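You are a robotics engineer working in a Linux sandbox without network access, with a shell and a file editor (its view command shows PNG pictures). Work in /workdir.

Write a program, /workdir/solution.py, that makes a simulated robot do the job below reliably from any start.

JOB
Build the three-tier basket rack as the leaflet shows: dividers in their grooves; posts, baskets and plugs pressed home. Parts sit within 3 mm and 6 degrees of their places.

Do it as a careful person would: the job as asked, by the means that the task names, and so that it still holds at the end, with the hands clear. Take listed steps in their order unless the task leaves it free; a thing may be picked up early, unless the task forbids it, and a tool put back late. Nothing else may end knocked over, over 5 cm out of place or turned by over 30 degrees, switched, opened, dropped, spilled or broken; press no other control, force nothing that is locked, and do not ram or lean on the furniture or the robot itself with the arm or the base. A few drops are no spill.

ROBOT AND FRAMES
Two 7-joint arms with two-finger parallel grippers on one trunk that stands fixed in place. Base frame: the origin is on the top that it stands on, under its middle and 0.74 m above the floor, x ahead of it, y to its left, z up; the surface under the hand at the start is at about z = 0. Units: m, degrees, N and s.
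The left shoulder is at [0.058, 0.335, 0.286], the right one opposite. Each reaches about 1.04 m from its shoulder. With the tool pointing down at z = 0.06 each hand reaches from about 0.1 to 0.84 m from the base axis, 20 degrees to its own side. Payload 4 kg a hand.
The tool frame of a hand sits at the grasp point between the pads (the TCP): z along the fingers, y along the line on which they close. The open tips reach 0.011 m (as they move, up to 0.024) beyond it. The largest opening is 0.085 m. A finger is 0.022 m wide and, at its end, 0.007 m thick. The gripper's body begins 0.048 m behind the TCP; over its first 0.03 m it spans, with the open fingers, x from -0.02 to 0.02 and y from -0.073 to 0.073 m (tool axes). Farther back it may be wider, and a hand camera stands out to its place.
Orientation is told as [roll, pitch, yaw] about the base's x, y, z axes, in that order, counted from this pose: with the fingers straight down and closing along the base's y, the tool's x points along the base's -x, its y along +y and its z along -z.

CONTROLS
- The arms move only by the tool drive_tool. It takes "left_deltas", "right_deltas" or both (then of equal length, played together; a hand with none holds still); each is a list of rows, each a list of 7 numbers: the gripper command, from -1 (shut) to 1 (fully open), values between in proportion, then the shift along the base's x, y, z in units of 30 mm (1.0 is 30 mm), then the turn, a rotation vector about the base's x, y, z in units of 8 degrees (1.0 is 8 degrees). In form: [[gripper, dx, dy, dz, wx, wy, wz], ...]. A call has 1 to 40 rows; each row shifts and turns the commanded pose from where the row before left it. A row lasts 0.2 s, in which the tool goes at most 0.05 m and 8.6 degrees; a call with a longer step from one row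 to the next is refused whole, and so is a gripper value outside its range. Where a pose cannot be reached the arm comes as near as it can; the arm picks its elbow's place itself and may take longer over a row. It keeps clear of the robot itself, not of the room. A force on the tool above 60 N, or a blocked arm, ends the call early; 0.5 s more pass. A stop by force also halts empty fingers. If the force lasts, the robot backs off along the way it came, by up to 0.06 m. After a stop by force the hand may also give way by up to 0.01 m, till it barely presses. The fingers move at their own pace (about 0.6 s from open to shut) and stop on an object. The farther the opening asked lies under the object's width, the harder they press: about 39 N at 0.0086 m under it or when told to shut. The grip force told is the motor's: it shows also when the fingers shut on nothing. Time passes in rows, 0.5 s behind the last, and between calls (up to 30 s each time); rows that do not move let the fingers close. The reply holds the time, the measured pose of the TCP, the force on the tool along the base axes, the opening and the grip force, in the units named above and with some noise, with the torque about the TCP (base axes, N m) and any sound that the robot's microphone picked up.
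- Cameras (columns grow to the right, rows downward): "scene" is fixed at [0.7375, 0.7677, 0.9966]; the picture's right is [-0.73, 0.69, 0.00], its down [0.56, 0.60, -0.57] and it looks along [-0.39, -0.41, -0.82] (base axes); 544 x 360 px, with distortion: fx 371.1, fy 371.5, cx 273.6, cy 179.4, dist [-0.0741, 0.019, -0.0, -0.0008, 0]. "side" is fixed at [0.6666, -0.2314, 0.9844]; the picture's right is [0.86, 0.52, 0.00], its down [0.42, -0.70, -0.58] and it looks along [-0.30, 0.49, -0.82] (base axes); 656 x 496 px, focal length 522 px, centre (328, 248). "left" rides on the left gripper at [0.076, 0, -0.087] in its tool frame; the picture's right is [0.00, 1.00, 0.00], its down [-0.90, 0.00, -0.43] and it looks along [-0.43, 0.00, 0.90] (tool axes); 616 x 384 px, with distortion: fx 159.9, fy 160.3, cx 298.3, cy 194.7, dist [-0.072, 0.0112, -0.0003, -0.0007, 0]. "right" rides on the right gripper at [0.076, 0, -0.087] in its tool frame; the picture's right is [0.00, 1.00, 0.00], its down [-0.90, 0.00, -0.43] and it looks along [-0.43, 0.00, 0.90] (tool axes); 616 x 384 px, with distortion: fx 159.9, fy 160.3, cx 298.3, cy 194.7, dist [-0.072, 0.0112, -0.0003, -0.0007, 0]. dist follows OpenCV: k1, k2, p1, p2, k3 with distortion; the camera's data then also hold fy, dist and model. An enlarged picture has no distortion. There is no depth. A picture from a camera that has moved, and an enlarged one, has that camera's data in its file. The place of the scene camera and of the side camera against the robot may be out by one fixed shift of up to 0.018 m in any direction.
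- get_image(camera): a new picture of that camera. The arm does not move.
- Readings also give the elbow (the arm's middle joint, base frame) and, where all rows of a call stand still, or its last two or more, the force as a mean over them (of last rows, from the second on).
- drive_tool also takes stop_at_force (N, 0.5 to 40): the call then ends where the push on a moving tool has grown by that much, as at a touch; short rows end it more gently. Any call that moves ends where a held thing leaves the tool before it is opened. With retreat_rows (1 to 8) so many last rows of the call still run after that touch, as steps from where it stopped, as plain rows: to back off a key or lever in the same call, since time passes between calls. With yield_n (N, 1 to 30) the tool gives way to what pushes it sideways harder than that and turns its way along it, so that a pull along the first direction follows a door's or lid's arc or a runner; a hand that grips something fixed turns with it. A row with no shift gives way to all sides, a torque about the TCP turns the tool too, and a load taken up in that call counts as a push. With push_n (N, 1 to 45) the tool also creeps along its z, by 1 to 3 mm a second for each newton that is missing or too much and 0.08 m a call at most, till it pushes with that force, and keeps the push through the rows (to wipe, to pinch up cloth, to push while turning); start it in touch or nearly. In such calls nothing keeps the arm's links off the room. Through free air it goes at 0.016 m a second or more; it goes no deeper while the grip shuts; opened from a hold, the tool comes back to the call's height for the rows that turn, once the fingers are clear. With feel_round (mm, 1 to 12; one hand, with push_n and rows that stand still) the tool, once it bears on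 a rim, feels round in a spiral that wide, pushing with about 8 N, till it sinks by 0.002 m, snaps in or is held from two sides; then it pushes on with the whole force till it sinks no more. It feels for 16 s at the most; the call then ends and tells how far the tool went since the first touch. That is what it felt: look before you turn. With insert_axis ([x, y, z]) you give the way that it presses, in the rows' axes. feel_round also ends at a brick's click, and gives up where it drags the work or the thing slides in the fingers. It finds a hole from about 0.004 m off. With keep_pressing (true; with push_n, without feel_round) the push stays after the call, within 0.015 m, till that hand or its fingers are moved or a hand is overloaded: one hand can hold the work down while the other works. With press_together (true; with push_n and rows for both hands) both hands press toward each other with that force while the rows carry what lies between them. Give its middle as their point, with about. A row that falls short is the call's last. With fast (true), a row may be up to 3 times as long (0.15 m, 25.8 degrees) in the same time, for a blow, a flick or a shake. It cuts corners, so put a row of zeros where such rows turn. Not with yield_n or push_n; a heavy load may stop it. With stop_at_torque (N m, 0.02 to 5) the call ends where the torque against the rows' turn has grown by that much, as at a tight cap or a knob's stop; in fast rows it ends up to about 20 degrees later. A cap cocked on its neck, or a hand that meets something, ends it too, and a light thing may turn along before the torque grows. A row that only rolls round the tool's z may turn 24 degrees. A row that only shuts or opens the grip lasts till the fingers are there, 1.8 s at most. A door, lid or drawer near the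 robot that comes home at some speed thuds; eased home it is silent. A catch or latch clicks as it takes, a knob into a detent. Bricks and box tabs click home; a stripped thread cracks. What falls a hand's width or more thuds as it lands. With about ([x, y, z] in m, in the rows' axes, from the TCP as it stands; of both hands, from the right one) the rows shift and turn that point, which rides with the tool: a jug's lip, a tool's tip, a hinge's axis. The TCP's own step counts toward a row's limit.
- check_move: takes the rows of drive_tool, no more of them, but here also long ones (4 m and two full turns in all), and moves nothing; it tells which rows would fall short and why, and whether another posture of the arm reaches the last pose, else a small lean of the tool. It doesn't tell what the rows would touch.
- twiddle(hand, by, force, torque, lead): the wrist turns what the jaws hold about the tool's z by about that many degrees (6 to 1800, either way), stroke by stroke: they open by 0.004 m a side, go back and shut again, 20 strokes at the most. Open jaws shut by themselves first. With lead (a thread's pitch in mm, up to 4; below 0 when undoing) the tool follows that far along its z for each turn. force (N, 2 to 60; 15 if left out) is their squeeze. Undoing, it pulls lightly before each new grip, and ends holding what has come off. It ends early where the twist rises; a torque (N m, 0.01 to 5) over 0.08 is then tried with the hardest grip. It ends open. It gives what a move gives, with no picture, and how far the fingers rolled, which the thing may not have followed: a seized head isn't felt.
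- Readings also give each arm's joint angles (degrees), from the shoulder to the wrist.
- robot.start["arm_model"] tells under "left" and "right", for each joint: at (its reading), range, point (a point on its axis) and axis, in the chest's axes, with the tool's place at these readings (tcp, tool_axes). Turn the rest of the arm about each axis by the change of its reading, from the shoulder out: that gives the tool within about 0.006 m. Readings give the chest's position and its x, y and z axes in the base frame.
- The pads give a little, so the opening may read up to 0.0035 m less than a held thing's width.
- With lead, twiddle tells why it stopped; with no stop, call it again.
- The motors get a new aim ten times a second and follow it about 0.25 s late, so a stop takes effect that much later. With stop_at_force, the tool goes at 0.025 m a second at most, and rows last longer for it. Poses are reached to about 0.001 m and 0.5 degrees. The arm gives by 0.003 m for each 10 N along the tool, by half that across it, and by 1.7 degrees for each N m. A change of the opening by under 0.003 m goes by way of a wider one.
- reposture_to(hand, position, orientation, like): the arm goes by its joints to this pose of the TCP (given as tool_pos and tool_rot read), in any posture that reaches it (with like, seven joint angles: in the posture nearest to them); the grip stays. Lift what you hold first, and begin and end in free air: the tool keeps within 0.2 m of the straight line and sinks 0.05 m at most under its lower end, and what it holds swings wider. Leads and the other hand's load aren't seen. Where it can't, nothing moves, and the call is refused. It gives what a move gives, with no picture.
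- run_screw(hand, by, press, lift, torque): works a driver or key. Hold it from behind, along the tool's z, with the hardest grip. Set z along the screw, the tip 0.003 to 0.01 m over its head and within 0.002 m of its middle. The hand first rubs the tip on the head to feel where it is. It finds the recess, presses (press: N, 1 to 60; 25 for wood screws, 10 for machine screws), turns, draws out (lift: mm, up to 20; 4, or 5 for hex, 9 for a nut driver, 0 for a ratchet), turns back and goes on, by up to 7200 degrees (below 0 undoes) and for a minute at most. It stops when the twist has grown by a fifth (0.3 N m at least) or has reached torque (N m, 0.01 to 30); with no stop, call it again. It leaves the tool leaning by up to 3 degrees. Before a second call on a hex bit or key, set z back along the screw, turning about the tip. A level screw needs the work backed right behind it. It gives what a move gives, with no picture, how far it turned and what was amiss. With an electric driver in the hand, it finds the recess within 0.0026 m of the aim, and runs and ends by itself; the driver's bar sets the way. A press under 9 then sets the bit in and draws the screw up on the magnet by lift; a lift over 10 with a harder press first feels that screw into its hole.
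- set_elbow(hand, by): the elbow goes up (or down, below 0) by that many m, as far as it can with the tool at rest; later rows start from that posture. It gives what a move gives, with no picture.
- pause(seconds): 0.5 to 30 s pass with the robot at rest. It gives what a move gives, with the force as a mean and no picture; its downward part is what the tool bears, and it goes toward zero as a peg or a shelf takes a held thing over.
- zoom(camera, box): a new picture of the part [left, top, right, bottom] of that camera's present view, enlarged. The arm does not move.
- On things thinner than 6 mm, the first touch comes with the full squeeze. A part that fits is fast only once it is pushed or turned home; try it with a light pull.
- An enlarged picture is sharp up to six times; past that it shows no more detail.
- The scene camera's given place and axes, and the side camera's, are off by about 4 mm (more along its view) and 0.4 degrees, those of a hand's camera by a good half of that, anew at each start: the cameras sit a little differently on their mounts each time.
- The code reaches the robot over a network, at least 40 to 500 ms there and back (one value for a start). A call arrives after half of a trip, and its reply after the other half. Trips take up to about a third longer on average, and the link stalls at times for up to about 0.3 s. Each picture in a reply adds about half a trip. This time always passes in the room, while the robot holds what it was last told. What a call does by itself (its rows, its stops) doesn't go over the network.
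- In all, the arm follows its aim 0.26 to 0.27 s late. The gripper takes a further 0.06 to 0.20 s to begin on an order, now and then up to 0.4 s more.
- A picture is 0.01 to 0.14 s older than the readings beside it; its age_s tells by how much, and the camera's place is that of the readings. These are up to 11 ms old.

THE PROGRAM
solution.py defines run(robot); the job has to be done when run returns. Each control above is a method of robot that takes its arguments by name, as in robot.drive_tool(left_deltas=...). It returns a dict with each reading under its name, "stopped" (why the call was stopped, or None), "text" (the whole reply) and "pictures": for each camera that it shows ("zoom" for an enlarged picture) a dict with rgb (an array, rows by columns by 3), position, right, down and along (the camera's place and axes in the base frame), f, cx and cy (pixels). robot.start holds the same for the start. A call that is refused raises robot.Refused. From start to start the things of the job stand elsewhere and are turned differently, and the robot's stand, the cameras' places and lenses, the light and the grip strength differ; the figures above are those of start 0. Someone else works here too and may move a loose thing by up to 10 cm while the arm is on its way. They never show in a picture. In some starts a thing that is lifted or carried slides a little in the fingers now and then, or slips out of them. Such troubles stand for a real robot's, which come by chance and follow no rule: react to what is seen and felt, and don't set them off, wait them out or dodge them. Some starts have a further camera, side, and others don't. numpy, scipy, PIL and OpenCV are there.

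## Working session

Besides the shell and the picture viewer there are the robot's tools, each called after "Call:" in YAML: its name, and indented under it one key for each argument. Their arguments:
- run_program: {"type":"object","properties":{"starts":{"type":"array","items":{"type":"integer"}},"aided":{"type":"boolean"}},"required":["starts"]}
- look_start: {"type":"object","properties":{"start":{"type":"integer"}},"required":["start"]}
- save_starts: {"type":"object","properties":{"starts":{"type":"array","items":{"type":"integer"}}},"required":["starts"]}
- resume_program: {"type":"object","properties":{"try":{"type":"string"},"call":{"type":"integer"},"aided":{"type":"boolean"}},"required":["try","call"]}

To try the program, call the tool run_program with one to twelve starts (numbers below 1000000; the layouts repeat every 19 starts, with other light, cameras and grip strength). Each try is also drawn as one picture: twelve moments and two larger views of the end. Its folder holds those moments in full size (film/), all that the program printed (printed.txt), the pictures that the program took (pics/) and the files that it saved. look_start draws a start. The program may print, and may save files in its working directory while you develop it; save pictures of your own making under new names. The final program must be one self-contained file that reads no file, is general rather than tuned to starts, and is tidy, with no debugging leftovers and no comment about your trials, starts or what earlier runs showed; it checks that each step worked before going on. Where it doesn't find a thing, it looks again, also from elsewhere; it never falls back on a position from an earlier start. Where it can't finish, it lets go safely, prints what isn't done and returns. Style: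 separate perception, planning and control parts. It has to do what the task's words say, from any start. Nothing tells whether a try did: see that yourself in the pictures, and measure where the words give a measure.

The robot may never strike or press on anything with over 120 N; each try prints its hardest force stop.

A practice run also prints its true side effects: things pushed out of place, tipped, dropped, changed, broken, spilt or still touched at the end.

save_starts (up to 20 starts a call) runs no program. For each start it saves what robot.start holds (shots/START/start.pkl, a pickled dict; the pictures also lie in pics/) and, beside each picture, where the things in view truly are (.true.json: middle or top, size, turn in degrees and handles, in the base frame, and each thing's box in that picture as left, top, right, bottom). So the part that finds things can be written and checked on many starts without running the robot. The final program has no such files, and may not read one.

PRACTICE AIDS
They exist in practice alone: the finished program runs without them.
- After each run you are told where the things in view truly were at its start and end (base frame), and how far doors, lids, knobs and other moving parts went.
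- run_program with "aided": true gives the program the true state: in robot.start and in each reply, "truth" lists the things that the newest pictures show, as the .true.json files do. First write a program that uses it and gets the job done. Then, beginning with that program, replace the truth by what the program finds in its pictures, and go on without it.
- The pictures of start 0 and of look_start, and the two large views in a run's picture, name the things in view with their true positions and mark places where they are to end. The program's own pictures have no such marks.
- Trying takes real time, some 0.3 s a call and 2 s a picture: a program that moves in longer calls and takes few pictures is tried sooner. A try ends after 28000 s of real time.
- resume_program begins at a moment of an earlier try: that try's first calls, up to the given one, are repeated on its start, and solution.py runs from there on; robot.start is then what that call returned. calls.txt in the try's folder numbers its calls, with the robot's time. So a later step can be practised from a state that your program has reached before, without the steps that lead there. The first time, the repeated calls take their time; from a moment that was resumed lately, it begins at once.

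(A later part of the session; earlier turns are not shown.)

Call:
run_program:
  starts: [86,87,88,89,90,91,92,93,94,95,96,97]
  aided: true

```text
start 86: the program ran to its end; ended at 982 s after 442 calls; force stops 0; side effects: none; picture: runs/031_start86/film.png
truly, at the start (base frame, m): grey divider middle [0.385, 0.55, 0.037], turned 90.0 degrees; grey divider middle [0.385, 0.595, 0.037], turned 90.0 degrees; grey divider middle [0.385, 0.64, 0.037], turned 90.0 degrees; grey divider middle [0.385, 0.685, 0.037], turned 90.0 degrees; pink basket middle [0.192, 0.0, 0.036], turned 117.0 degrees; yellow basket middle [0.218, 0.605, 0.036], turned 90.0 degrees; short post middle [0.415, -0.105, 0.067], turned 90.0 degrees; short post middle [0.415, -0.059, 0.067], turned 90.0 degrees; short post middle [0.415, -0.013, 0.067], turned 90.0 degrees; short post middle [0.415, 0.033, 0.067], turned 90.0 degrees; short post middle [0.35, -0.105, 0.067], turned 90.0 degrees; short post middle [0.35, -0.059, 0.067], turned 90.0 degrees; short post middle [0.35, -0.013, 0.067], turned 90.0 degrees; short post middle [0.35, 0.033, 0.067], turned 90.0 degrees; domed plug middle [0.438, 0.108, 0.024], turned -152.0 degrees; domed plug middle [0.452, 0.317, 0.024], turned -158.0 degrees
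truly, at the end (base frame, m): grey divider middle [0.218, 0.259, 0.052], turned 90.0 degrees; grey divider middle [0.218, 0.339, 0.052], turned 90.0 degrees; grey divider middle [0.218, 0.299, 0.157], turned 90.0 degrees; grey divider middle [0.218, 0.3, 0.262], turned 90.0 degrees; pink basket middle [0.218, 0.299, 0.153], turned 90.0 degrees; yellow basket middle [0.218, 0.299, 0.258], turned 90.0 degrees; short post middle [0.152, 0.409, 0.218], turned 165.0 degrees; short post middle [0.284, 0.409, 0.218], turned 90.0 degrees; short post middle [0.151, 0.189, 0.218], turned 119.0 degrees; short post middle [0.283, 0.189, 0.218], turned 132.0 degrees; short post middle [0.152, 0.409, 0.113], turned 150.0 degrees; short post middle [0.152, 0.189, 0.113], turned 149.0 degrees; short post middle [0.284, 0.409, 0.113], turned 105.0 degrees; short post middle [0.284, 0.189, 0.113], turned 120.0 degrees; domed plug middle [0.152, 0.41, 0.283], turned -62.0 degrees; domed plug middle [0.284, 0.409, 0.283], turned -98.0 degrees
post on the blue basket: the post slipped from the fingers
The rack is built.

start 87: the program ran to its end; ended at 923 s after 411 calls; force stops 0; side effects: none; picture: runs/031_start87/film.png
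truly, at the start (base frame, m): grey divider middle [0.385, 0.55, 0.037], turned 90.0 degrees; grey divider middle [0.385, 0.595, 0.037], turned 90.0 degrees; grey divider middle [0.385, 0.64, 0.037], turned 90.0 degrees; grey divider middle [0.385, 0.685, 0.037], turned 90.0 degrees; pink basket middle [0.189, 0.021, 0.036], turned -115.0 degrees; yellow basket middle [0.218, 0.605, 0.036], turned 90.0 degrees; short post middle [0.415, -0.105, 0.067], turned 90.0 degrees; short post middle [0.415, -0.059, 0.067], turned 90.0 degrees; short post middle [0.415, -0.013, 0.067], turned 90.0 degrees; short post middle [0.415, 0.033, 0.067], turned 90.0 degrees; short post middle [0.35, -0.105, 0.067], turned 90.0 degrees; short post middle [0.35, -0.059, 0.067], turned 90.0 degrees; short post middle [0.35, -0.013, 0.067], turned 90.0 degrees; short post middle [0.35, 0.033, 0.067], turned 90.0 degrees; domed plug middle [0.439, 0.108, 0.024], turned 0.0 degrees; domed plug middle [0.452, -0.053, 0.024], turned 4.0 degrees
truly, at the end (base frame, m): grey divider middle [0.219, 0.259, 0.052], turned 90.0 degrees; grey divider middle [0.219, 0.339, 0.052], turned 90.0 degrees; grey divider middle [0.219, 0.299, 0.157], turned 90.0 degrees; grey divider middle [0.218, 0.299, 0.262], turned 90.0 degrees; pink basket middle [0.218, 0.299, 0.153], turned -90.0 degrees; yellow basket middle [0.218, 0.299, 0.258], turned 90.0 degrees; short post middle [0.152, 0.409, 0.218], turned 168.0 degrees; short post middle [0.284, 0.409, 0.218], turned 58.0 degrees; short post middle [0.151, 0.189, 0.218], turned 134.0 degrees; short post middle [0.283, 0.189, 0.218], turned 132.0 degrees; short post middle [0.152, 0.409, 0.113], turned 90.0 degrees; short post middle [0.152, 0.189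, 0.113], turned 134.0 degrees; short post middle [0.284, 0.409, 0.113], turned -167.0 degrees; short post middle [0.284, 0.189, 0.113], turned 120.0 degrees; domed plug middle [0.283, 0.189, 0.283], turned 30.0 degrees; domed plug middle [0.152, 0.41, 0.283], turned 4.0 degrees
post on the pink basket: the post did not go in
post on the pink basket: the post slipped from the fingers
The rack is built.

start 88: the program ran to its end; ended at 1431 s after 581 calls; force stops 0; side effects: none; picture: runs/031_start88/film.png
truly, at the start (base frame, m): grey divider middle [0.435, 0.55, 0.037], turned 90.0 degrees; grey divider middle [0.435, 0.595, 0.037], turned 90.0 degrees; grey divider middle [0.435, 0.64, 0.037], turned 90.0 degrees; grey divider middle [0.435, 0.685, 0.037], turned 90.0 degrees; pink basket middle [0.205, 0.009, 0.036], turned -78.0 degrees; yellow basket middle [0.268, 0.605, 0.036], turned 90.0 degrees; short post middle [0.465, -0.105, 0.067], turned 90.0 degrees; short post middle [0.465, -0.059, 0.067], turned 90.0 degrees; short post middle [0.465, -0.013, 0.067], turned 90.0 degrees; short post middle [0.465, 0.033, 0.067], turned 90.0 degrees; short post middle [0.4, -0.105, 0.067], turned 90.0 degrees; short post middle [0.4, -0.059, 0.067], turned 90.0 degrees; short post middle [0.4, -0.013, 0.067], turned 90.0 degrees; short post middle [0.4, 0.033, 0.067], turned 90.0 degrees; domed plug middle [0.418, 0.127, 0.024], turned 135.0 degrees; domed plug middle [0.422, -0.141, 0.024], turned 4.0 degrees
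truly, at the end (base frame, m): grey divider middle [0.27, 0.261, 0.052], turned 90.0 degrees; grey divider middle [0.271, 0.341, 0.052], turned 90.0 degrees; grey divider middle [0.435, 0.64, 0.037], turned 90.0 degrees; grey divider middle [0.435, 0.685, 0.037], turned 90.0 degrees; pink basket middle [0.202, 0.01, 0.036], turned -79.0 degrees; yellow basket middle [0.268, 0.605, 0.036], turned 90.0 degrees; short post middle [0.465, -0.105, 0.067], turned 90.0 degrees; short post middle [0.465, -0.059, 0.067], turned 90.0 degrees; short post middle [0.465, -0.013, 0.067], turned 90.0 degrees; short post middle [0.465, 0.033, 0.067], turned 90.0 degrees; short post middle [0.4, -0.105, 0.067], turned 90.0 degrees; short post middle [0.203, 0.191, 0.113], turned -41.0 degrees; short post middle [0.335, 0.411, 0.113], turned 134.0 degrees; short post middle [0.335, 0.191, 0.113], turned 119.0 degrees; domed plug middle [0.418, 0.127, 0.024], turned 135.0 degrees; domed plug middle [0.422, -0.141, 0.024], turned 4.0 degrees
post on the blue basket: the post slipped from the fingers
post on the blue basket: the post was drawn into the open
post on the blue basket: the post was drawn into the open
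post on the blue basket: the post was drawn into the open
post on the blue basket: the post was drawn into the open
Stopped: time cap.

start 89: the program ran to its end; ended at 862 s after 401 calls; force stops 0; side effects: none; picture: runs/031_start89/film.png
truly, at the start (base frame, m): grey divider middle [0.385, 0.55, 0.037], turned 90.0 degrees; grey divider middle [0.385, 0.595, 0.037], turned 90.0 degrees; grey divider middle [0.385, 0.64, 0.037], turned 90.0 degrees; grey divider middle [0.385, 0.685, 0.037], turned 90.0 degrees; pink basket middle [0.182, -0.023, 0.036], turned 79.0 degrees; yellow basket middle [0.218, 0.605, 0.036], turned 90.0 degrees; short post middle [0.415, -0.105, 0.067], turned 90.0 degrees; short post middle [0.415, -0.059, 0.067], turned 90.0 degrees; short post middle [0.415, -0.013, 0.067], turned 90.0 degrees; short post middle [0.415, 0.033, 0.067], turned 90.0 degrees; short post middle [0.35, -0.105, 0.067], turned 90.0 degrees; short post middle [0.35, -0.059, 0.067], turned 90.0 degrees; short post middle [0.35, -0.013, 0.067], turned 90.0 degrees; short post middle [0.35, 0.033, 0.067], turned 90.0 degrees; domed plug middle [0.456, -0.017, 0.024], turned 65.0 degrees; domed plug middle [0.443, 0.258, 0.024], turned -92.0 degrees
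truly, at the end (base frame, m): grey divider middle [0.218, 0.26, 0.052], turned 90.0 degrees; grey divider middle [0.219, 0.34, 0.052], turned 90.0 degrees; grey divider middle [0.217, 0.3, 0.157], turned 90.0 degrees; grey divider middle [0.217, 0.3, 0.262], turned 90.0 degrees; pink basket middle [0.218, 0.3, 0.153], turned 90.0 degrees; yellow basket middle [0.218, 0.3, 0.258], turned 90.0 degrees; short post middle [0.152, 0.411, 0.218], turned 164.0 degrees; short post middle [0.284, 0.41, 0.218], turned 104.0 degrees; short post middle [0.151, 0.191, 0.218], turned 131.0 degrees; short post middle [0.283, 0.19, 0.218], turned 134.0 degrees; short post middle [0.152, 0.41, 0.113], turned -63.0 degrees; short post middle [0.151, 0.19, 0.113], turned 134.0 degrees; short post middle [0.284, 0.41, 0.113], turned -166.0 degrees; short post middle [0.283, 0.19, 0.113], turned 119.0 degrees; domed plug middle [0.151, 0.191, 0.283], turned 19.0 degrees; domed plug middle [0.283, 0.19, 0.283], turned -93.0 degrees
post on the blue basket: the post slipped from the fingers
The rack is built.

start 90: the program ran to its end; ended at 1268 s after 566 calls; force stops 0; side effects: none; picture: runs/031_start90/film.png
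truly, at the start (base frame, m): grey divider middle [0.385, 0.55, 0.037], turned 90.0 degrees; grey divider middle [0.385, 0.595, 0.037], turned 90.0 degrees; grey divider middle [0.385, 0.64, 0.037], turned 90.0 degrees; grey divider middle [0.385, 0.685, 0.037], turned 90.0 degrees; pink basket middle [0.193, -0.024, 0.036], turned -123.0 degrees; yellow basket middle [0.218, 0.605, 0.036], turned 90.0 degrees; short post middle [0.415, -0.105, 0.067], turned 90.0 degrees; short post middle [0.415, -0.059, 0.067], turned 90.0 degrees; short post middle [0.415, -0.013, 0.067], turned 90.0 degrees; short post middle [0.415, 0.033, 0.067], turned 90.0 degrees; short post middle [0.35, -0.105, 0.067], turned 90.0 degrees; short post middle [0.35, -0.059, 0.067], turned 90.0 degrees; short post middle [0.35, -0.013, 0.067], turned 90.0 degrees; short post middle [0.35, 0.033, 0.067], turned 90.0 degrees; domed plug middle [0.344, 0.212, 0.024], turned -117.0 degrees; domed plug middle [0.395, -0.162, 0.012], turned -4.0 degrees
truly, at the end (base frame, m): grey divider middle [0.219, 0.261, 0.052], turned 90.0 degrees; grey divider middle [0.22, 0.342, 0.052], turned 90.0 degrees; grey divider middle [0.22, 0.301, 0.157], turned 90.0 degrees; grey divider middle [0.22, 0.301, 0.262], turned 90.0 degrees; pink basket middle [0.219, 0.301, 0.153], turned -90.0 degrees; yellow basket middle [0.219, 0.301, 0.258], turned 90.0 degrees; short post middle [0.152, 0.411, 0.218], turned 94.0 degrees; short post middle [0.153, 0.191, 0.218], turned 151.0 degrees; short post middle [0.285, 0.191, 0.218], turned 93.0 degrees; short post middle [0.284, 0.411, 0.218], turned -138.0 degrees; short post middle [0.153, 0.411, 0.113], turned 60.0 degrees; short post middle [0.153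, 0.191, 0.113], turned 61.0 degrees; short post middle [0.285, 0.411, 0.113], turned -166.0 degrees; short post middle [0.285, 0.191, 0.113], turned 119.0 degrees; domed plug middle [0.285, 0.192, 0.284], turned -176.0 degrees; domed plug middle [0.153, 0.191, 0.283], turned -65.0 degrees
post on the pink basket: the post did not go in
post on the pink basket: the post did not go in
post on the pink basket: the post did not go in
post on the pink basket: the post was put down
post on the pink basket: the post was drawn into the open
post on the pink basket: the post was drawn into the open
post on the pink basket: the post slipped from the fingers
The rack is built.

start 91: the program ran to its end; ended at 1237 s after 532 calls; force stops 0; side effects: none; picture: runs/031_start91/film.png
truly, at the start (base frame, m): grey divider middle [0.385, 0.55, 0.037], turned 90.0 degrees; grey divider middle [0.385, 0.595, 0.037], turned 90.0 degrees; grey divider middle [0.385, 0.64, 0.037], turned 90.0 degrees; grey divider middle [0.385, 0.685, 0.037], turned 90.0 degrees; pink basket middle [0.218, -0.005, 0.036], turned 90.0 degrees; yellow basket middle [0.218, 0.605, 0.036], turned 90.0 degrees; short post middle [0.415, -0.105, 0.067], turned 90.0 degrees; short post middle [0.415, -0.059, 0.067], turned 90.0 degrees; short post middle [0.415, -0.013, 0.067], turned 90.0 degrees; short post middle [0.415, 0.033, 0.067], turned 90.0 degrees; short post middle [0.35, -0.105, 0.067], turned 90.0 degrees; short post middle [0.35, -0.059, 0.067], turned 90.0 degrees; short post middle [0.35, -0.013, 0.067], turned 90.0 degrees; short post middle [0.35, 0.033, 0.067], turned 90.0 degrees; domed plug middle [0.381, 0.376, 0.024], turned 40.0 degrees; domed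 plug middle [0.487, 0.01, 0.012], turned -170.0 degrees
truly, at the end (base frame, m): grey divider middle [0.22, 0.261, 0.052], turned 90.0 degrees; grey divider middle [0.217, 0.341, 0.052], turned 90.0 degrees; grey divider middle [0.22, 0.302, 0.157], turned 90.0 degrees; grey divider middle [0.219, 0.302, 0.262], turned 89.0 degrees; pink basket middle [0.218, 0.301, 0.153], turned 90.0 degrees; yellow basket middle [0.218, 0.301, 0.258], turned 89.0 degrees; short post middle [0.153, 0.412, 0.218], turned 164.0 degrees; short post middle [0.285, 0.411, 0.218], turned 105.0 degrees; short post middle [0.151, 0.192, 0.218], turned 147.0 degrees; short post middle [0.283, 0.191, 0.218], turned 134.0 degrees; short post middle [0.153, 0.411, 0.113], turned 70.0 degrees; short post middle [0.152, 0.191, 0.113], turned 133.0 degrees; short post middle [0.285, 0.411, 0.113], turned -167.0 degrees; short post middle [0.284, 0.191, 0.113], turned 117.0 degrees; domed plug middle [0.285, 0.411, 0.283], turned 94.0 degrees; domed plug middle [0.153, 0.412, 0.283], turned -140.0 degrees
post on the blue basket: the post slipped from the fingers
post on the blue basket: the post was moved into the open
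pink basket on the blue basket: the pink basket slipped from the fingers
pink basket on the blue basket: the pink basket did not go in
pink basket on the blue basket: the pink basket did not go in
pink basket on the blue basket: the pink basket was put down
The rack is built.

start 92: the program ran to its end; ended at 1050 s after 490 calls; force stops 0; side effects: none; picture: runs/031_start92/film.png
truly, at the start (base frame, m): grey divider middle [0.385, 0.55, 0.037], turned 90.0 degrees; grey divider middle [0.385, 0.595, 0.037], turned 90.0 degrees; grey divider middle [0.385, 0.64, 0.037], turned 90.0 degrees; grey divider middle [0.385, 0.685, 0.037], turned 90.0 degrees; pink basket middle [0.163, -0.082, 0.036], turned -91.0 degrees; yellow basket middle [0.218, 0.605, 0.036], turned 90.0 degrees; short post middle [0.415, -0.105, 0.067], turned 90.0 degrees; short post middle [0.415, -0.059, 0.067], turned 90.0 degrees; short post middle [0.415, -0.013, 0.067], turned 90.0 degrees; short post middle [0.415, 0.033, 0.067], turned 90.0 degrees; short post middle [0.35, -0.105, 0.067], turned 90.0 degrees; short post middle [0.35, -0.059, 0.067], turned 90.0 degrees; short post middle [0.35, -0.013, 0.067], turned 90.0 degrees; short post middle [0.35, 0.033, 0.067], turned 90.0 degrees; domed plug middle [0.436, 0.188, 0.024], turned -82.0 degrees; domed plug middle [0.384, 0.376, 0.024], turned 102.0 degrees
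truly, at the end (base frame, m): grey divider middle [0.214, 0.295, 0.052], turned 72.0 degrees; grey divider middle [0.238, 0.371, 0.052], turned 72.0 degrees; grey divider middle [0.385, 0.64, 0.037], turned 90.0 degrees; grey divider middle [0.385, 0.685, 0.037], turned 90.0 degrees; pink basket middle [0.163, -0.082, 0.036], turned -91.0 degrees; yellow basket middle [0.195, 0.617, 0.036], turned 81.0 degrees; short post middle [0.415, -0.106, 0.067], turned 90.0 degrees; short post middle [0.415, -0.06, 0.067], turned 90.0 degrees; short post middle [0.415, -0.014, 0.067], turned 90.0 degrees; short post middle [0.415, 0.032, 0.067], turned 90.0 degrees; short post middle [0.35, -0.106, 0.067], turned 90.0 degrees; short post middle [0.35, -0.059, 0.067], turned 90.0 degrees; short post middle [0.349, 0.032, 0.067], turned 125.0 degrees; short post middle [0.255, 0.21, 0.113], turned 102.0 degrees; domed plug middle [0.436, 0.188, 0.024], turned -82.0 degrees; domed plug middle [0.384, 0.376, 0.024], turned 102.0 degrees
post on the blue basket: the post slipped from the fingers
post on the blue basket: the post was missed: the fingers shut at 0 mm
post on the blue basket: the post was missed: the fingers shut at 0 mm
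post on the blue basket: the post was put down
post on the blue basket: the post did not go in
post on the blue basket: the post did not go in
post on the blue basket: the post was put down
post on the blue basket: the post did not go in
post on the blue basket: the post did not go in
post on the blue basket: the post did not go in
post on the blue basket: the post was put down
post on the blue basket: the post did not go in
post on the blue basket: the post did not go in
post on the blue basket: the post did not go in
post on the blue basket: the post was put down
Stopped: a step keeps failing.

start 93: the program ran to its end; ended at 1246 s after 571 calls; force stops 0; side effects: none; picture: runs/031_start93/film.png
truly, at the start (base frame, m): grey divider middle [0.385, 0.55, 0.037], turned 90.0 degrees; grey divider middle [0.385, 0.595, 0.037], turned 90.0 degrees; grey divider middle [0.385, 0.64, 0.037], turned 90.0 degrees; grey divider middle [0.385, 0.685, 0.037], turned 90.0 degrees; pink basket middle [0.214, -0.048, 0.036], turned -109.0 degrees; yellow basket middle [0.218, 0.605, 0.036], turned 90.0 degrees; short post middle [0.415, -0.105, 0.067], turned 90.0 degrees; short post middle [0.415, -0.059, 0.067], turned 90.0 degrees; short post middle [0.415, -0.013, 0.067], turned 90.0 degrees; short post middle [0.415, 0.033, 0.067], turned 90.0 degrees; short post middle [0.35, -0.105, 0.067], turned 90.0 degrees; short post middle [0.35, -0.059, 0.067], turned 90.0 degrees; short post middle [0.35, -0.013, 0.067], turned 90.0 degrees; short post middle [0.35, 0.033, 0.067], turned 90.0 degrees; domed plug middle [0.424, 0.388, 0.024], turned -171.0 degrees; domed plug middle [0.487, 0.163, 0.012], turned 151.0 degrees
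truly, at the end (base frame, m): grey divider middle [0.219, 0.258, 0.052], turned 90.0 degrees; grey divider middle [0.219, 0.338, 0.052], turned 90.0 degrees; grey divider middle [0.219, 0.298, 0.157], turned 90.0 degrees; grey divider middle [0.218, 0.299, 0.262], turned 90.0 degrees; pink basket middle [0.218, 0.299, 0.153], turned -90.0 degrees; yellow basket middle [0.218, 0.299, 0.258], turned 90.0 degrees; short post middle [0.152, 0.409, 0.218], turned 165.0 degrees; short post middle [0.284, 0.409, 0.218], turned 105.0 degrees; short post middle [0.151, 0.189, 0.218], turned 134.0 degrees; short post middle [0.283, 0.189, 0.218], turned 134.0 degrees; short post middle [0.152, 0.409, 0.113], turned 104.0 degrees; short post middle [0.151, 0.189, 0.113], turned -131.0 degrees; short post middle [0.284, 0.409, 0.113], turned -168.0 degrees; short post middle [0.283, 0.189, 0.113], turned 118.0 degrees; domed plug middle [0.152, 0.409, 0.283], turned 174.0 degrees; domed plug middle [0.151, 0.19, 0.284], turned 61.0 degrees
post on the blue basket: the post slipped from the fingers
pink basket on the blue basket: the pink basket is not in its place
pink basket on the blue basket: the pink basket did not go in
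pink basket on the blue basket: the pink basket did not go in
pink basket on the blue basket: the pink basket was put down
plug on the yellow basket: the plug did not go in
plug on the yellow basket: the plug did not go in
The rack is built.

start 94: the program ran to its end; ended at 999 s after 469 calls; force stops 0; side effects: none; picture: runs/031_start94/film.png
truly, at the start (base frame, m): grey divider middle [0.385, 0.55, 0.037], turned 90.0 degrees; grey divider middle [0.385, 0.595, 0.037], turned 90.0 degrees; grey divider middle [0.385, 0.64, 0.037], turned 90.0 degrees; grey divider middle [0.385, 0.685, 0.037], turned 90.0 degrees; pink basket middle [0.2, 0.021, 0.036], turned -108.0 degrees; yellow basket middle [0.218, 0.605, 0.036], turned 90.0 degrees; short post middle [0.415, -0.105, 0.067], turned 90.0 degrees; short post middle [0.415, -0.059, 0.067], turned 90.0 degrees; short post middle [0.415, -0.013, 0.067], turned 90.0 degrees; short post middle [0.415, 0.033, 0.067], turned 90.0 degrees; short post middle [0.35, -0.105, 0.067], turned 90.0 degrees; short post middle [0.35, -0.059, 0.067], turned 90.0 degrees; short post middle [0.35, -0.013, 0.067], turned 90.0 degrees; short post middle [0.35, 0.033, 0.067], turned 90.0 degrees; domed plug middle [0.34, 0.382, 0.024], turned -50.0 degrees; domed plug middle [0.485, 0.18, 0.012], turned -21.0 degrees
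truly, at the end (base frame, m): grey divider middle [0.218, 0.259, 0.052], turned 90.0 degrees; grey divider middle [0.219, 0.339, 0.052], turned 90.0 degrees; grey divider middle [0.218, 0.299, 0.157], turned 90.0 degrees; grey divider middle [0.216, 0.299, 0.262], turned 90.0 degrees; pink basket middle [0.217, 0.299, 0.153], turned -90.0 degrees; yellow basket middle [0.217, 0.299, 0.258], turned 90.0 degrees; short post middle [0.152, 0.41, 0.218], turned 149.0 degrees; short post middle [0.284, 0.409, 0.218], turned 105.0 degrees; short post middle [0.15, 0.19, 0.218], turned 134.0 degrees; short post middle [0.283, 0.189, 0.218], turned 134.0 degrees; short post middle [0.151, 0.409, 0.113], turned 34.0 degrees; short post middle [0.151, 0.19, 0.113], turned 134.0 degrees; short post middle [0.283, 0.409, 0.113], turned -168.0 degrees; short post middle [0.283, 0.189, 0.113], turned 119.0 degrees; domed plug middle [0.284, 0.409, 0.283], turned 11.0 degrees; domed plug middle [0.15, 0.19, 0.283], turned -75.0 degrees
post on the blue basket: the post slipped from the fingers
The rack is built.

start 95: the program ran to its end; ended at 950 s after 432 calls; force stops 0; side effects: none; picture: runs/031_start95/film.png
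truly, at the start (base frame, m): grey divider middle [0.385, 0.55, 0.037], turned 90.0 degrees; grey divider middle [0.385, 0.595, 0.037], turned 90.0 degrees; grey divider middle [0.385, 0.64, 0.037], turned 90.0 degrees; grey divider middle [0.385, 0.685, 0.037], turned 90.0 degrees; pink basket middle [0.192, -0.032, 0.036], turned 68.0 degrees; yellow basket middle [0.218, 0.605, 0.036], turned 90.0 degrees; short post middle [0.415, -0.105, 0.067], turned 90.0 degrees; short post middle [0.415, -0.059, 0.067], turned 90.0 degrees; short post middle [0.415, -0.013, 0.067], turned 90.0 degrees; short post middle [0.415, 0.033, 0.067], turned 90.0 degrees; short post middle [0.35, -0.105, 0.067], turned 90.0 degrees; short post middle [0.35, -0.059, 0.067], turned 90.0 degrees; short post middle [0.35, -0.013, 0.067], turned 90.0 degrees; short post middle [0.35, 0.033, 0.067], turned 90.0 degrees; domed plug middle [0.343, 0.125, 0.024], turned -44.0 degrees; domed plug middle [0.484, 0.213, 0.012], turned 135.0 degrees
truly, at the end (base frame, m): grey divider middle [0.218, 0.259, 0.052], turned 90.0 degrees; grey divider middle [0.22, 0.34, 0.052], turned 90.0 degrees; grey divider middle [0.218, 0.299, 0.157], turned 90.0 degrees; grey divider middle [0.218, 0.3, 0.262], turned 90.0 degrees; pink basket middle [0.219, 0.3, 0.153], turned -90.0 degrees; yellow basket middle [0.219, 0.3, 0.258], turned 90.0 degrees; short post middle [0.152, 0.41, 0.218], turned 165.0 degrees; short post middle [0.284, 0.41, 0.218], turned 90.0 degrees; short post middle [0.153, 0.19, 0.218], turned 120.0 degrees; short post middle [0.285, 0.19, 0.218], turned 135.0 degrees; short post middle [0.152, 0.41, 0.113], turned 88.0 degrees; short post middle [0.153, 0.19, 0.113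], turned 133.0 degrees; short post middle [0.284, 0.41, 0.113], turned -167.0 degrees; short post middle [0.285, 0.19, 0.113], turned 118.0 degrees; domed plug middle [0.285, 0.19, 0.283], turned -59.0 degrees; domed plug middle [0.153, 0.19, 0.283], turned 45.0 degrees
pink basket on the blue basket: the pink basket slipped from the fingers
pink basket on the blue basket: the pink basket was moved into the open
pink basket on the blue basket: the pink basket did not go in
pink basket on the blue basket: the pink basket did not go in
The rack is built.

start 96: the program ran to its end; ended at 1324 s after 591 calls; force stops 0; side effects: none; picture: runs/031_start96/film.png
truly, at the start (base frame, m): grey divider middle [0.385, 0.55, 0.037], turned 90.0 degrees; grey divider middle [0.385, 0.595, 0.037], turned 90.0 degrees; grey divider middle [0.385, 0.64, 0.037], turned 90.0 degrees; grey divider middle [0.385, 0.685, 0.037], turned 90.0 degrees; pink basket middle [0.14, 0.013, 0.036], turned -89.0 degrees; yellow basket middle [0.219, 0.633, 0.036], turned -89.0 degrees; short post middle [0.415, -0.105, 0.067], turned 90.0 degrees; short post middle [0.415, -0.059, 0.067], turned 90.0 degrees; short post middle [0.415, -0.013, 0.067], turned 90.0 degrees; short post middle [0.415, 0.033, 0.067], turned 90.0 degrees; short post middle [0.35, -0.105, 0.067], turned 90.0 degrees; short post middle [0.35, -0.059, 0.067], turned 90.0 degrees; short post middle [0.35, -0.013, 0.067], turned 90.0 degrees; short post middle [0.35, 0.033, 0.067], turned 90.0 degrees; domed plug middle [0.35, -0.189, 0.012], turned 175.0 degrees; domed plug middle [0.417, 0.482, 0.024], turned -130.0 degrees
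truly, at the end (base frame, m): grey divider middle [0.22, 0.261, 0.052], turned 90.0 degrees; grey divider middle [0.22, 0.341, 0.052], turned 90.0 degrees; grey divider middle [0.219, 0.301, 0.157], turned 91.0 degrees; grey divider middle [0.219, 0.301, 0.262], turned 90.0 degrees; pink basket middle [0.218, 0.301, 0.153], turned -89.0 degrees; yellow basket middle [0.218, 0.301, 0.258], turned -90.0 degrees; short post middle [0.151, 0.411, 0.218], turned 166.0 degrees; short post middle [0.283, 0.412, 0.218], turned 91.0 degrees; short post middle [0.153, 0.191, 0.218], turned 120.0 degrees; short post middle [0.285, 0.192, 0.218], turned 134.0 degrees; short post middle [0.151, 0.411, 0.113], turned 129.0 degrees; short post middle [0.152, 0.191, 0.113], turned 134.0 degrees; short post middle [0.283, 0.411, 0.113], turned 179.0 degrees; short post middle [0.284, 0.191, 0.113], turned 118.0 degrees; domed plug middle [0.153, 0.191, 0.283], turned -124.0 degrees; domed plug middle [0.283, 0.412, 0.283], turned -174.0 degrees
post on the blue basket: the post did not go in
post on the blue basket: the post slipped from the fingers
pink basket on the blue basket: the pink basket did not go in
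pink basket on the blue basket: the pink basket cannot be brought to its place by the right hand
post on the pink basket: the post did not go in
The rack is built.

start 97: the program ran to its end; ended at 1347 s after 597 calls; force stops 0; side effects: desk cap on the floor; picture: runs/031_start97/film.png
truly, at the start (base frame, m): grey divider middle [0.385, 0.55, 0.037], turned 90.0 degrees; grey divider middle [0.385, 0.595, 0.037], turned 90.0 degrees; grey divider middle [0.385, 0.64, 0.037], turned 90.0 degrees; grey divider middle [0.385, 0.685, 0.037], turned 90.0 degrees; pink basket middle [0.181, -0.038, 0.036], turned -108.0 degrees; yellow basket middle [0.218, 0.605, 0.036], turned 90.0 degrees; short post middle [0.415, -0.105, 0.067], turned 90.0 degrees; short post middle [0.415, -0.059, 0.067], turned 90.0 degrees; short post middle [0.415, -0.013, 0.067], turned 90.0 degrees; short post middle [0.415, 0.033, 0.067], turned 90.0 degrees; short post middle [0.35, -0.105, 0.067], turned 90.0 degrees; short post middle [0.35, -0.059, 0.067], turned 90.0 degrees; short post middle [0.35, -0.013, 0.067], turned 90.0 degrees; short post middle [0.35, 0.033, 0.067], turned 90.0 degrees; domed plug middle [0.323, 0.308, 0.024], turned 180.0 degrees; domed plug middle [0.251, 0.13, 0.024], turned 95.0 degrees
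truly, at the end (base frame, m): grey divider middle [0.227, 0.256, 0.058], turned 89.0 degrees; grey divider middle [0.228, 0.337, 0.058], turned 89.0 degrees; grey divider middle [0.228, 0.296, 0.163], turned 89.0 degrees; grey divider middle [0.385, 0.685, 0.037], turned 90.0 degrees; pink basket middle [0.227, 0.296, 0.159], turned -91.0 degrees; yellow basket middle [0.227, 0.297, 0.265], turned 89.0 degrees; short post middle [0.164, 0.408, 0.224], turned 162.0 degrees; short post middle [0.296, 0.405, 0.224], turned 105.0 degrees; short post middle [0.159, 0.188, 0.224], turned 132.0 degrees; short post middle [0.291, 0.185, 0.224], turned 131.0 degrees; short post middle [0.163, 0.407, 0.119], turned 104.0 degrees; short post middle [0.16, 0.187, 0.119], turned 133.0 degrees; short post middle [0.295, 0.405, 0.119], turned -168.0 degrees; short post middle [0.292, 0.185, 0.119], turned 118.0 degrees; domed plug middle [0.323, 0.308, 0.024], turned 180.0 degrees; domed plug middle [0.251, 0.13, 0.024], turned 95.0 degrees
post on the pink basket: the post slipped from the fingers
post on the pink basket: the post did not go in
yellow basket on the pink basket: the yellow basket is not home
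yellow basket on the pink basket: the yellow basket is not home
yellow basket on the pink basket: the yellow basket is not home
yellow basket on the pink basket: the yellow basket is not home
yellow basket on the pink basket: the yellow basket is not home
yellow basket on the pink basket: the yellow basket is not home
yellow basket on the pink basket: the yellow basket is not home
yellow basket on the pink basket: the yellow basket did not go in
yellow basket on the pink basket: the yellow basket is not home
yellow basket on the pink basket: the yellow basket is not home
yellow basket on the pink basket: the yellow basket is not home
yellow basket on the pink basket: the yellow basket is not home
yellow basket on the pink basket: the yellow basket is not home
yellow basket on the pink basket: the yellow basket is not home
yellow basket on the pink basket: the yellow basket is not home
Stopped: a step keeps failing.
```

```bash
cd /workdir; for s in 87 90 96 97; do echo == $s; n=$(grep -n "post did not go in" runs/031_start$s/log.txt | head -1 | cut -d: -f1); awk -v n=$n 'NR>n-13 && NR<n+16' runs/031_start$s/log.txt | grep -v "repos\|zoom" | sed 's/ T\[.*\] w/ w/' | cut -c1-150 | head -19; done
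```

```text
== 87
      TRUE short post [0.285, 0.188, 0.291] yaw 134.0 tilt 0
  @best post 0.44 [284.5 188.4 342.7] [  0.    0.1 119.8] d=[ 0.3  0.2 -0.2] [ 0.   0.1 -0. ] foot=[-0.2 -0.  -0.2] (0.1s)
  @sight_basket pink 22 [219.4 297.6 177.6] [  0.2  -0.1 -90.3] d=[ 0.8  0.3 -0. ] [ 0.   0.  -0.2] (0.0s)
  @bring seat [284.6 187.4 271. ] [ -0.1   0.1 119.7] (0.2s)
#199 t=458.2 l drive g=-1.00 d=[  0.   0. -27.] stop=4 -> [0.2846, 0.1871, 0.2607] [0.0, -9.9, 119.8] F[-0.3, 0.1, 1.5] w=0.0163 STOP:stopped in row 4
#200 t=460.1 l drive g=-1.00 d=[0. 0. 0.] push=14 -> [0.2852, 0.1868, 0.2601] [-0.1, -9.7, 119.8] F[-0.8, 1.0, 14.9] w=0.0163 
  @entered post False at [ 0.4 -0.4 10. ]
#201 t=461.4 l drive g=-1.00 d=[ 0.  0. 12.]  -> [0.2846, 0.187, 0.2666] [-0.1, -9.7, 119.8] F[-0.9, 0.3, 0.4] w=0.0163 
#202 t=463.4 l drive g=-1.00 d=[ 0.  0. 53.]  -> [0.2853, 0.1873, 0.32] [0.0, -9.9, 119.8] F[-0.1, 0.3, 0.1] w=0.0163 
PRINT post on the pink basket: the post did not go in
      TRUE short post [0.285, 0.187, 0.289] yaw 132.0 tilt 0
  @best post 0.63 [285.3 187.6 341. ] [ -0.    0.2 119.8] d=[-0.3 -0.2 -1.7] [-0.   0.1  0. ] foot=[ 0.4 -0.2 -1.7] (0.2s)
  @best post 0.48 [285.4 187.5 332.5] [ -0.   -0.  119.8] d=[-0.4 -0.3 -0.2] [-0.  -0.1  0. ] foot=[ 0.4 -0.  -0.2] (0.1s)
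  @best post 0.44 [285.4 187.5 324.1] [ -0.    0.1 119.8] d=[-0.4 -0.2  1.5] [-0. -0.  0.] foot=[ 0.4 -0.1  1.5] (0.1s)
  @best post 0.57 [285.5 187.6 237.1] [180.   -0.  119.8] d=[ 0.2  0.2 -1.1] [-0.   0.2 -0. ] foot=[ 0.2 -0.1  1.1] (0.1s)
  @best post 0.64 [285.5 187.5 246.9] [180.    0.  119.8] d=[0.1 0.1 1.1] [-0.   0.1 -0. ] foot=[ 0.2 -0.1 -1.1] (0.1s)
  @sight_basket pink 22 [219.4 297.8 177.6] [  0.2  -0.1 -90.3] d=[-0.2  0.  -0. ] [ 0. -0.  0.] (0.1s)
  @bring seat [284.6 187.6 271. ] [ -0.1   0.1 119.7] (0.9s)
== 90
      TRUE short post [0.286, 0.191, 0.258] yaw 132.0 tilt 0
  @best post 0.27 [285.3 191.8 342.3] [ -0.2  -0.6 120.6] d=[ 0.2 -0.3  0. ] [-0.  -0.7  0. ] foot=[-0.4  1.4  0. ] (0.1s)
  @sight_basket pink 28 [218.2 300.2 177.4] [  0.1   0.  -89.6] d=[ 0.7 -0.5 -0. ] [ 0.   0.  -0.1] (0.0s)
  @bring seat [284.8 190.6 270.5] [ -0.1   0.  120.4] (0.2s)
#233 t=535.4 l drive g=-1.00 d=[  0.   0. -27.] stop=4 -> [0.2854, 0.1899, 0.2429] [-0.3, -9.3, 120.6] F[-1.1, 0.5, 4.3] w=0.0164 
  @entered post False at [ 0.1  0.  -6.8]
#234 t=537.4 l drive g=-1.00 d=[ 0.   0.  28.8]  -> [0.2852, 0.1903, 0.2702] [-0.2, -9.9, 120.5] F[0.4, 0.4, 0.3] w=0.0164 
#235 t=539.3 l drive g=-1.00 d=[ 0.  0. 53.]  -> [0.2855, 0.1901, 0.323] [-0.3, -9.8, 120.5] F[-0.3, 0.2, 0.3] w=0.0164 
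PRINT post on the pink basket: the post did not go in
      TRUE grey divider [0.219, 0.262, 0.052] yaw 90.0 tilt 0
      TRUE grey divider [0.219, 0.342, 0.052] yaw 90.0 tilt 0
      TRUE short post [0.303, 0.161, 0.276] yaw 140.0 tilt 54
  @best post 0.06 [285.4 189.8 342.7] [ -0.2   1.2 120.5] d=[-1.1  0.1  0.4] [ 0.   1.1 -0. ] foot=[ 1.6 -2.8  0.4] (0.2s)
  @best post 0.06 [284.7 191.  331.8] [ -0.2  -0.2 120.5] d=[ 0.3  0.1 -0.6] [ 0.  -0.3 -0. ] foot=[-0.5  0.8 -0.6] (0.1s)
  @best post 0.05 [284.6 191.3 323.2] [ -0.2   0.1 120.5] d=[0.6 0.  0.9] [-0. -0. -0.] foot=[-0.3  0.5  0.9] (0.1s)
  @best post 0.07 [287.7 186.5 239. ] [179.8   2.  120.5] d=[-1.7 -0.1 -1.2] [ 0.  -0.8  0. ] foot=[ 0.  -0.2  1.2] (0.1s)
  @best post 0.05 [287.1 187.4 249.8] [179.8   1.5 120.5] d=[-0.9 -0.1 -0.1] [ 0.  -0.3  0. ] foot=[ 0.1 -0.3  0.1] (0.1s)
  @sight_basket pink 22 [217.8 300.  177.4] [  0.1   0.  -89.7] d=[ 0.2 -0.4  0. ] [ 0.   0.  -0.1] (0.0s)
== 96
      TRUE short post [0.285, 0.189, 0.185] yaw 120.0 tilt 0
  @best post 0.58 [284.2 190.7 237. ] [ -0.    0.3 105.2] d=[ 0.5  0.4 -0.6] [ 0.1  0.3 -0. ] foot=[-0.5 -0.2 -0.6] (0.1s)
  @sight_basket blue 32 [218.9 299.5  72.7] [-0.1 -0.  90.1] d=[-0.3 -0.4  0. ] [ 0.  -0.  -0.2] (0.0s)
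  @bring seat [284.8 189.5 165.8] [ -0.1  -0.  105.1] (0.2s)
#121 t=315.2 l drive g=-1.00 d=[  0.   0. -27.] stop=4 -> [0.2849, 0.1883, 0.1558] [0.0, -10.0, 105.1] F[-0.9, -0.2, 0.4] w=0.0164 STOP:stopped in row
#122 t=317.0 l drive g=-1.00 d=[0. 0. 0.] push=14 -> [0.2853, 0.1883, 0.1554] [0.0, -9.9, 105.1] F[-0.5, 1.1, 15.9] w=0.0164 
  @entered post False at [ 0.5 -1.4 10.7]
#123 t=318.2 l drive g=-1.00 d=[ 0.   0.  11.3]  -> [0.2844, 0.1893, 0.1609] [0.0, -9.9, 105.1] F[-0.2, -0.3, 0.6] w=0.0164 
#124 t=320.1 l drive g=-1.00 d=[ 0.  0. 53.]  -> [0.2849, 0.1888, 0.2136] [0.0, -9.8, 105.1] F[0.3, -0.9, -0.9] w=0.0164 
PRINT post on the blue basket: the post did not go in
  @best post 0.62 [285.  190.7 237.3] [ -0.1  -0.1 105.1] d=[ 1.3  0.1 -0.8] [ 0.  -0.3 -0. ] foot=[-0.6  1.7 -0.8] (0.2s)
  @best post 0.50 [285.  190.7 228.5] [ -0.1  -0.1 105.1] d=[1.3 0.1 0.3] [ 0.  -0.3 -0. ] foot=[-0.6  1.8  0.3] (0.1s)
  @best post 0.42 [285.1 190.6 218.1] [ -0.1  -0.5 105.1] d=[ 1.1  0.1 -0. ] [ 0.  -0.7 -0. ] foot=[-0.7  2.3 -0. ] (0.1s)
  @best post 0.60 [285.1 190.9 134.3] [179.9   0.  105.1] d=[-0.1 -0.  -2. ] [ 0.  -0.1 -0. ] foot=[-0.1  0.2  2. ] (0.1s)
  @best post 0.62 [285.1 190.7 142.5] [179.9   0.3 105.1] d=[-0.2 -0.   1.8] [ 0.  -0.4 -0. ] foot=[-0.2  0.5 -1.8] (0.1s)
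  @sight_basket blue 33 [218.9 299.5  72.7] [-0.1 -0.  90.1] d=[ 0. -0.  0.] [ 0. -0. -0.] (0.0s)
  @bring seat [284.8 189.5 165.8] [ -0.1  -0.  105.1] (0.9s)
#132 t=331.8 l drive g=-1.00 d=[  0.   0. -27.] stop=4 -> [0.2849, 0.1887, 0.156] [0.0, -9.8, 105.1] F[-0.2, -0.4, 1.0] w=0.0164 STOP:stopped in row 4
== 97
      TRUE short post [0.162, 0.409, 0.29] yaw 164.0 tilt 0
  @best post 0.68 [160.3 409.7 342.3] [  0.2   0.2 178.5] d=[ 0.7 -0.1 -0.4] [-0.   0.1 -0. ] foot=[-0.4  0.1 -0.4] (0.1s)
  @sight_basket pink 31 [223.8 295.3 177.6] [  0.2  -0.1 -91.7] d=[ 2.2 -0.6  0.1] [-0.  -0.1 -0.2] (0.0s)
  @bring seat [160.8 407.4 270.3] [  0.1   0.2 178.3] (0.3s)
#319 t=784.5 l drive g=-1.00 d=[  0.   0. -27.] stop=4 -> [0.1603, 0.4073, 0.2671] [0.2, -9.9, 178.5] F[0.2, -0.4, 1.5] w=0.0165 STOP:stopped in row 3
#320 t=786.5 l drive g=-1.00 d=[0. 0. 0.] push=14 -> [0.1613, 0.4079, 0.2666] [0.2, -10.0, 178.5] F[-0.8, 0.0, 12.6] w=0.0165 
  @entered post False at [ 0.9  0.6 17.1]
#321 t=787.5 l drive g=-1.00 d=[0.  0.  4.9]  -> [0.1614, 0.4079, 0.267] [0.2, -9.9, 178.5] F[0.1, 0.0, 1.6] w=0.0165 
#322 t=789.4 l drive g=-1.00 d=[ 0.  0. 53.]  -> [0.1606, 0.4073, 0.3193] [0.1, -9.9, 178.5] F[0.4, -0.1, -0.8] w=0.0165 
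PRINT post on the pink basket: the post did not go in
      TRUE short post [0.162, 0.407, 0.289] yaw 164.0 tilt 1
      TRUE short post [0.163, 0.41, 0.119] yaw 104.0 tilt 0
  @best post 0.64 [162.5 407.5 343.7] [  0.2  -1.1 178.5] d=[-1.7 -0.   1.5] [-0.  -1.2 -0. ] foot=[-0.6  0.1  1.5] (0.1s)
  @best post 0.42 [162.4 407.4 333.6] [  0.2  -1.3 178.5] d=[-1.6  0.   1.4] [ 0.  -1.4 -0. ] foot=[-0.9  0.   1.5] (0.1s)
  @best post 0.40 [161.8 407.4 321.8] [  0.2  -0.7 178.5] d=[-0.9 -0.  -0.4] [ 0.  -0.8 -0. ] foot=[-0.5  0.  -0.4] (0.1s)
  @best post 0.52 [160.3 407.2 240.1] [-179.8   -1.3  178.5] d=[ 0.2  0.  -1.4] [-0.   0.2  0. ] foot=[0.2 0.  1.4] (0.1s)
  @best post 0.60 [160.7 407.2 249.8] [-179.8   -1.1  178.5] d=[-0.   0.   0.9] [-0. -0.  0.] foot=[-0.   0.  -0.9] (0.1s)
  @sight_basket pink 27 [224.1 295.8 177.7] [  0.2  -0.1 -91.8] d=[-0.5  0.3  0.1] [ 0.  -0.1 -0.1] (0.1s)
  @bring seat [161.2 408.  270.2] [  0.1   0.2 178.2] (0.8s)
```

```bash
cd /workdir; s=97; n=$(grep -n "DROP" runs/031_start$s/log.txt | head -1 | cut -d: -f1); awk -v n=$n 'NR>=n && NR<n+90' runs/031_start$s/log.txt | grep -v "zoom\|@search\|@best" | awk '!/repos/ || /STOP/ || /F\[-?([3-9]|[0-9][0-9])\./ || /F\[[^]]*, -?([3-9]|[0-9][0-9])\.[^]]*\]/' | sed 's/ T\[.*\] w/ w/' | cut -c1-170 | head -34
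```

```text
  @DROP post at [0.3247 0.3438 0.3453]
#258 t=618.5 l drive g=-0.12 d=[-36.6  60.9  -2.5]  -> [0.2866, 0.4035, 0.3202] [0.0, -9.4, 119.5] F[-0.5, 0.7, -0.3] w=0.0375 
      >> heard: thud
#259 t=620.1 l drive g=-1.00 d=[0. 0. 0.]  -> [0.287, 0.4035, 0.3202] [0.0, -9.5, 119.5] F[0.1, -0.1, -0.4] w=0.0 
      >> heard: thud
#260 t=621.5 l drive g=-0.27 d=[0. 0. 0.]  -> [0.287, 0.4035, 0.3202] [0.0, -9.5, 119.5] F[0.5, 0.0, 0.2] w=0.0308 
PRINT post on the pink basket: the post slipped from the fingers
      TRUE short post [0.331, 0.379, 0.02] yaw 95.0 tilt 90
  @pin_down post 0.19 [289.5 406.5 270.2] [ -1.7   2.9 -90.9] mid [287.9 409.2 217.8] lean 3 from [286. 408. 218.] lean 0 (1.6s)
  @inspect None (2.0s)
  @pin_down post 0.69 [382.2 382.7  21.1] [94.4 89.6 98.5] mid [329.9 378.9  21.1] lean 90 from [330. 379.  21.] lean 91 (2.7s)
  @find post [382.2 382.7  21.1] [ 180.    90.  -175.9] (7.4s)
  @choose_grasp ===== post [0.3822 0.3827 0.0211] left hold 0.60 use=fit open=0.031 cost 1.86 (5.6s)
#280 t=672.2 l drive g=-0.27 d=[  0.1  -0.2 -63.9] stop=6 -> [0.3609, 0.3811, 0.0481] [0.1, -34.9, -176.0] F[-0.1, 0.1, 0.2] w=0.0308 
#281 t=673.8 l drive g=-0.27 d=[ -0.   0. -12.] stop=2.5 -> [0.3609, 0.381, 0.0375] [0.0, -34.9, -176.0] F[0.1, -0.5, 0.3] w=0.0308 STOP:stopped in row 3 (left hand): the
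#282 t=675.2 l drive g=-1.00 d=[0. 0. 0.]  -> [0.3614, 0.3812, 0.0381] [0.0, -34.9, -176.0] F[0.2, 0.3, 2.2] w=0.0167 
#283 t=679.5 l drive g=-1.00 d=[ 0. -0. 72.] stop=12 -> [0.3615, 0.3815, 0.1095] [-0.1, -34.9, -175.8] F[0.4, -0.6, -1.3] w=0.0167 
      TRUE grey divider [0.225, 0.259, 0.058] yaw 89.0 tilt 0
      TRUE grey divider [0.226, 0.339, 0.058] yaw 89.0 tilt 0
      TRUE grey divider [0.227, 0.3, 0.163] yaw 89.0 tilt 0
      TRUE pink basket [0.226, 0.299, 0.159] yaw -91.0 tilt 0
      TRUE short post [0.288, 0.404, 0.292] yaw 106.0 tilt 12
      TRUE short post [0.157, 0.19, 0.224] yaw 133.0 tilt 0
      TRUE short post [0.289, 0.188, 0.224] yaw 132.0 tilt 0
      TRUE short post [0.161, 0.41, 0.119] yaw 104.0 tilt 0
      TRUE short post [0.158, 0.19, 0.119] yaw 134.0 tilt 0
      TRUE short post [0.293, 0.408, 0.119] yaw -167.0 tilt 1
      TRUE short post [0.29, 0.188, 0.119] yaw 118.0 tilt 0
      TRUE short post [0.287, 0.407, 0.291] yaw 106.0 tilt 1
  @sight_basket pink 32 [224.4 297.5 177.5] [  0.2  -0.  -91.5] d=[1.  5.9 0. ] [-0.  -0.  -0.8] (0.1s)
  @bring seat [293.1 405.8 270.6] [  0.1  -0.1 -61.5] (2.1s)
#300 t=734.8 l drive g=-1.00 d=[  0.   0. -27.] stop=4 -> [0.2882, 0.4186, 0.2638] [-0.4, 42.6, 118.5] F[-0.2, 0.3, -0.8] w=0.0167 STOP:stopped in row 4 (left hand): the 
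#301 t=736.7 l drive g=-1.00 d=[0. 0. 0.] push=14 -> [0.2876, 0.4192, 0.2577] [-0.7, 42.9, 118.4] F[-0.1, 2.9, 13.2] w=0.0167 
      >> heard: snap
```

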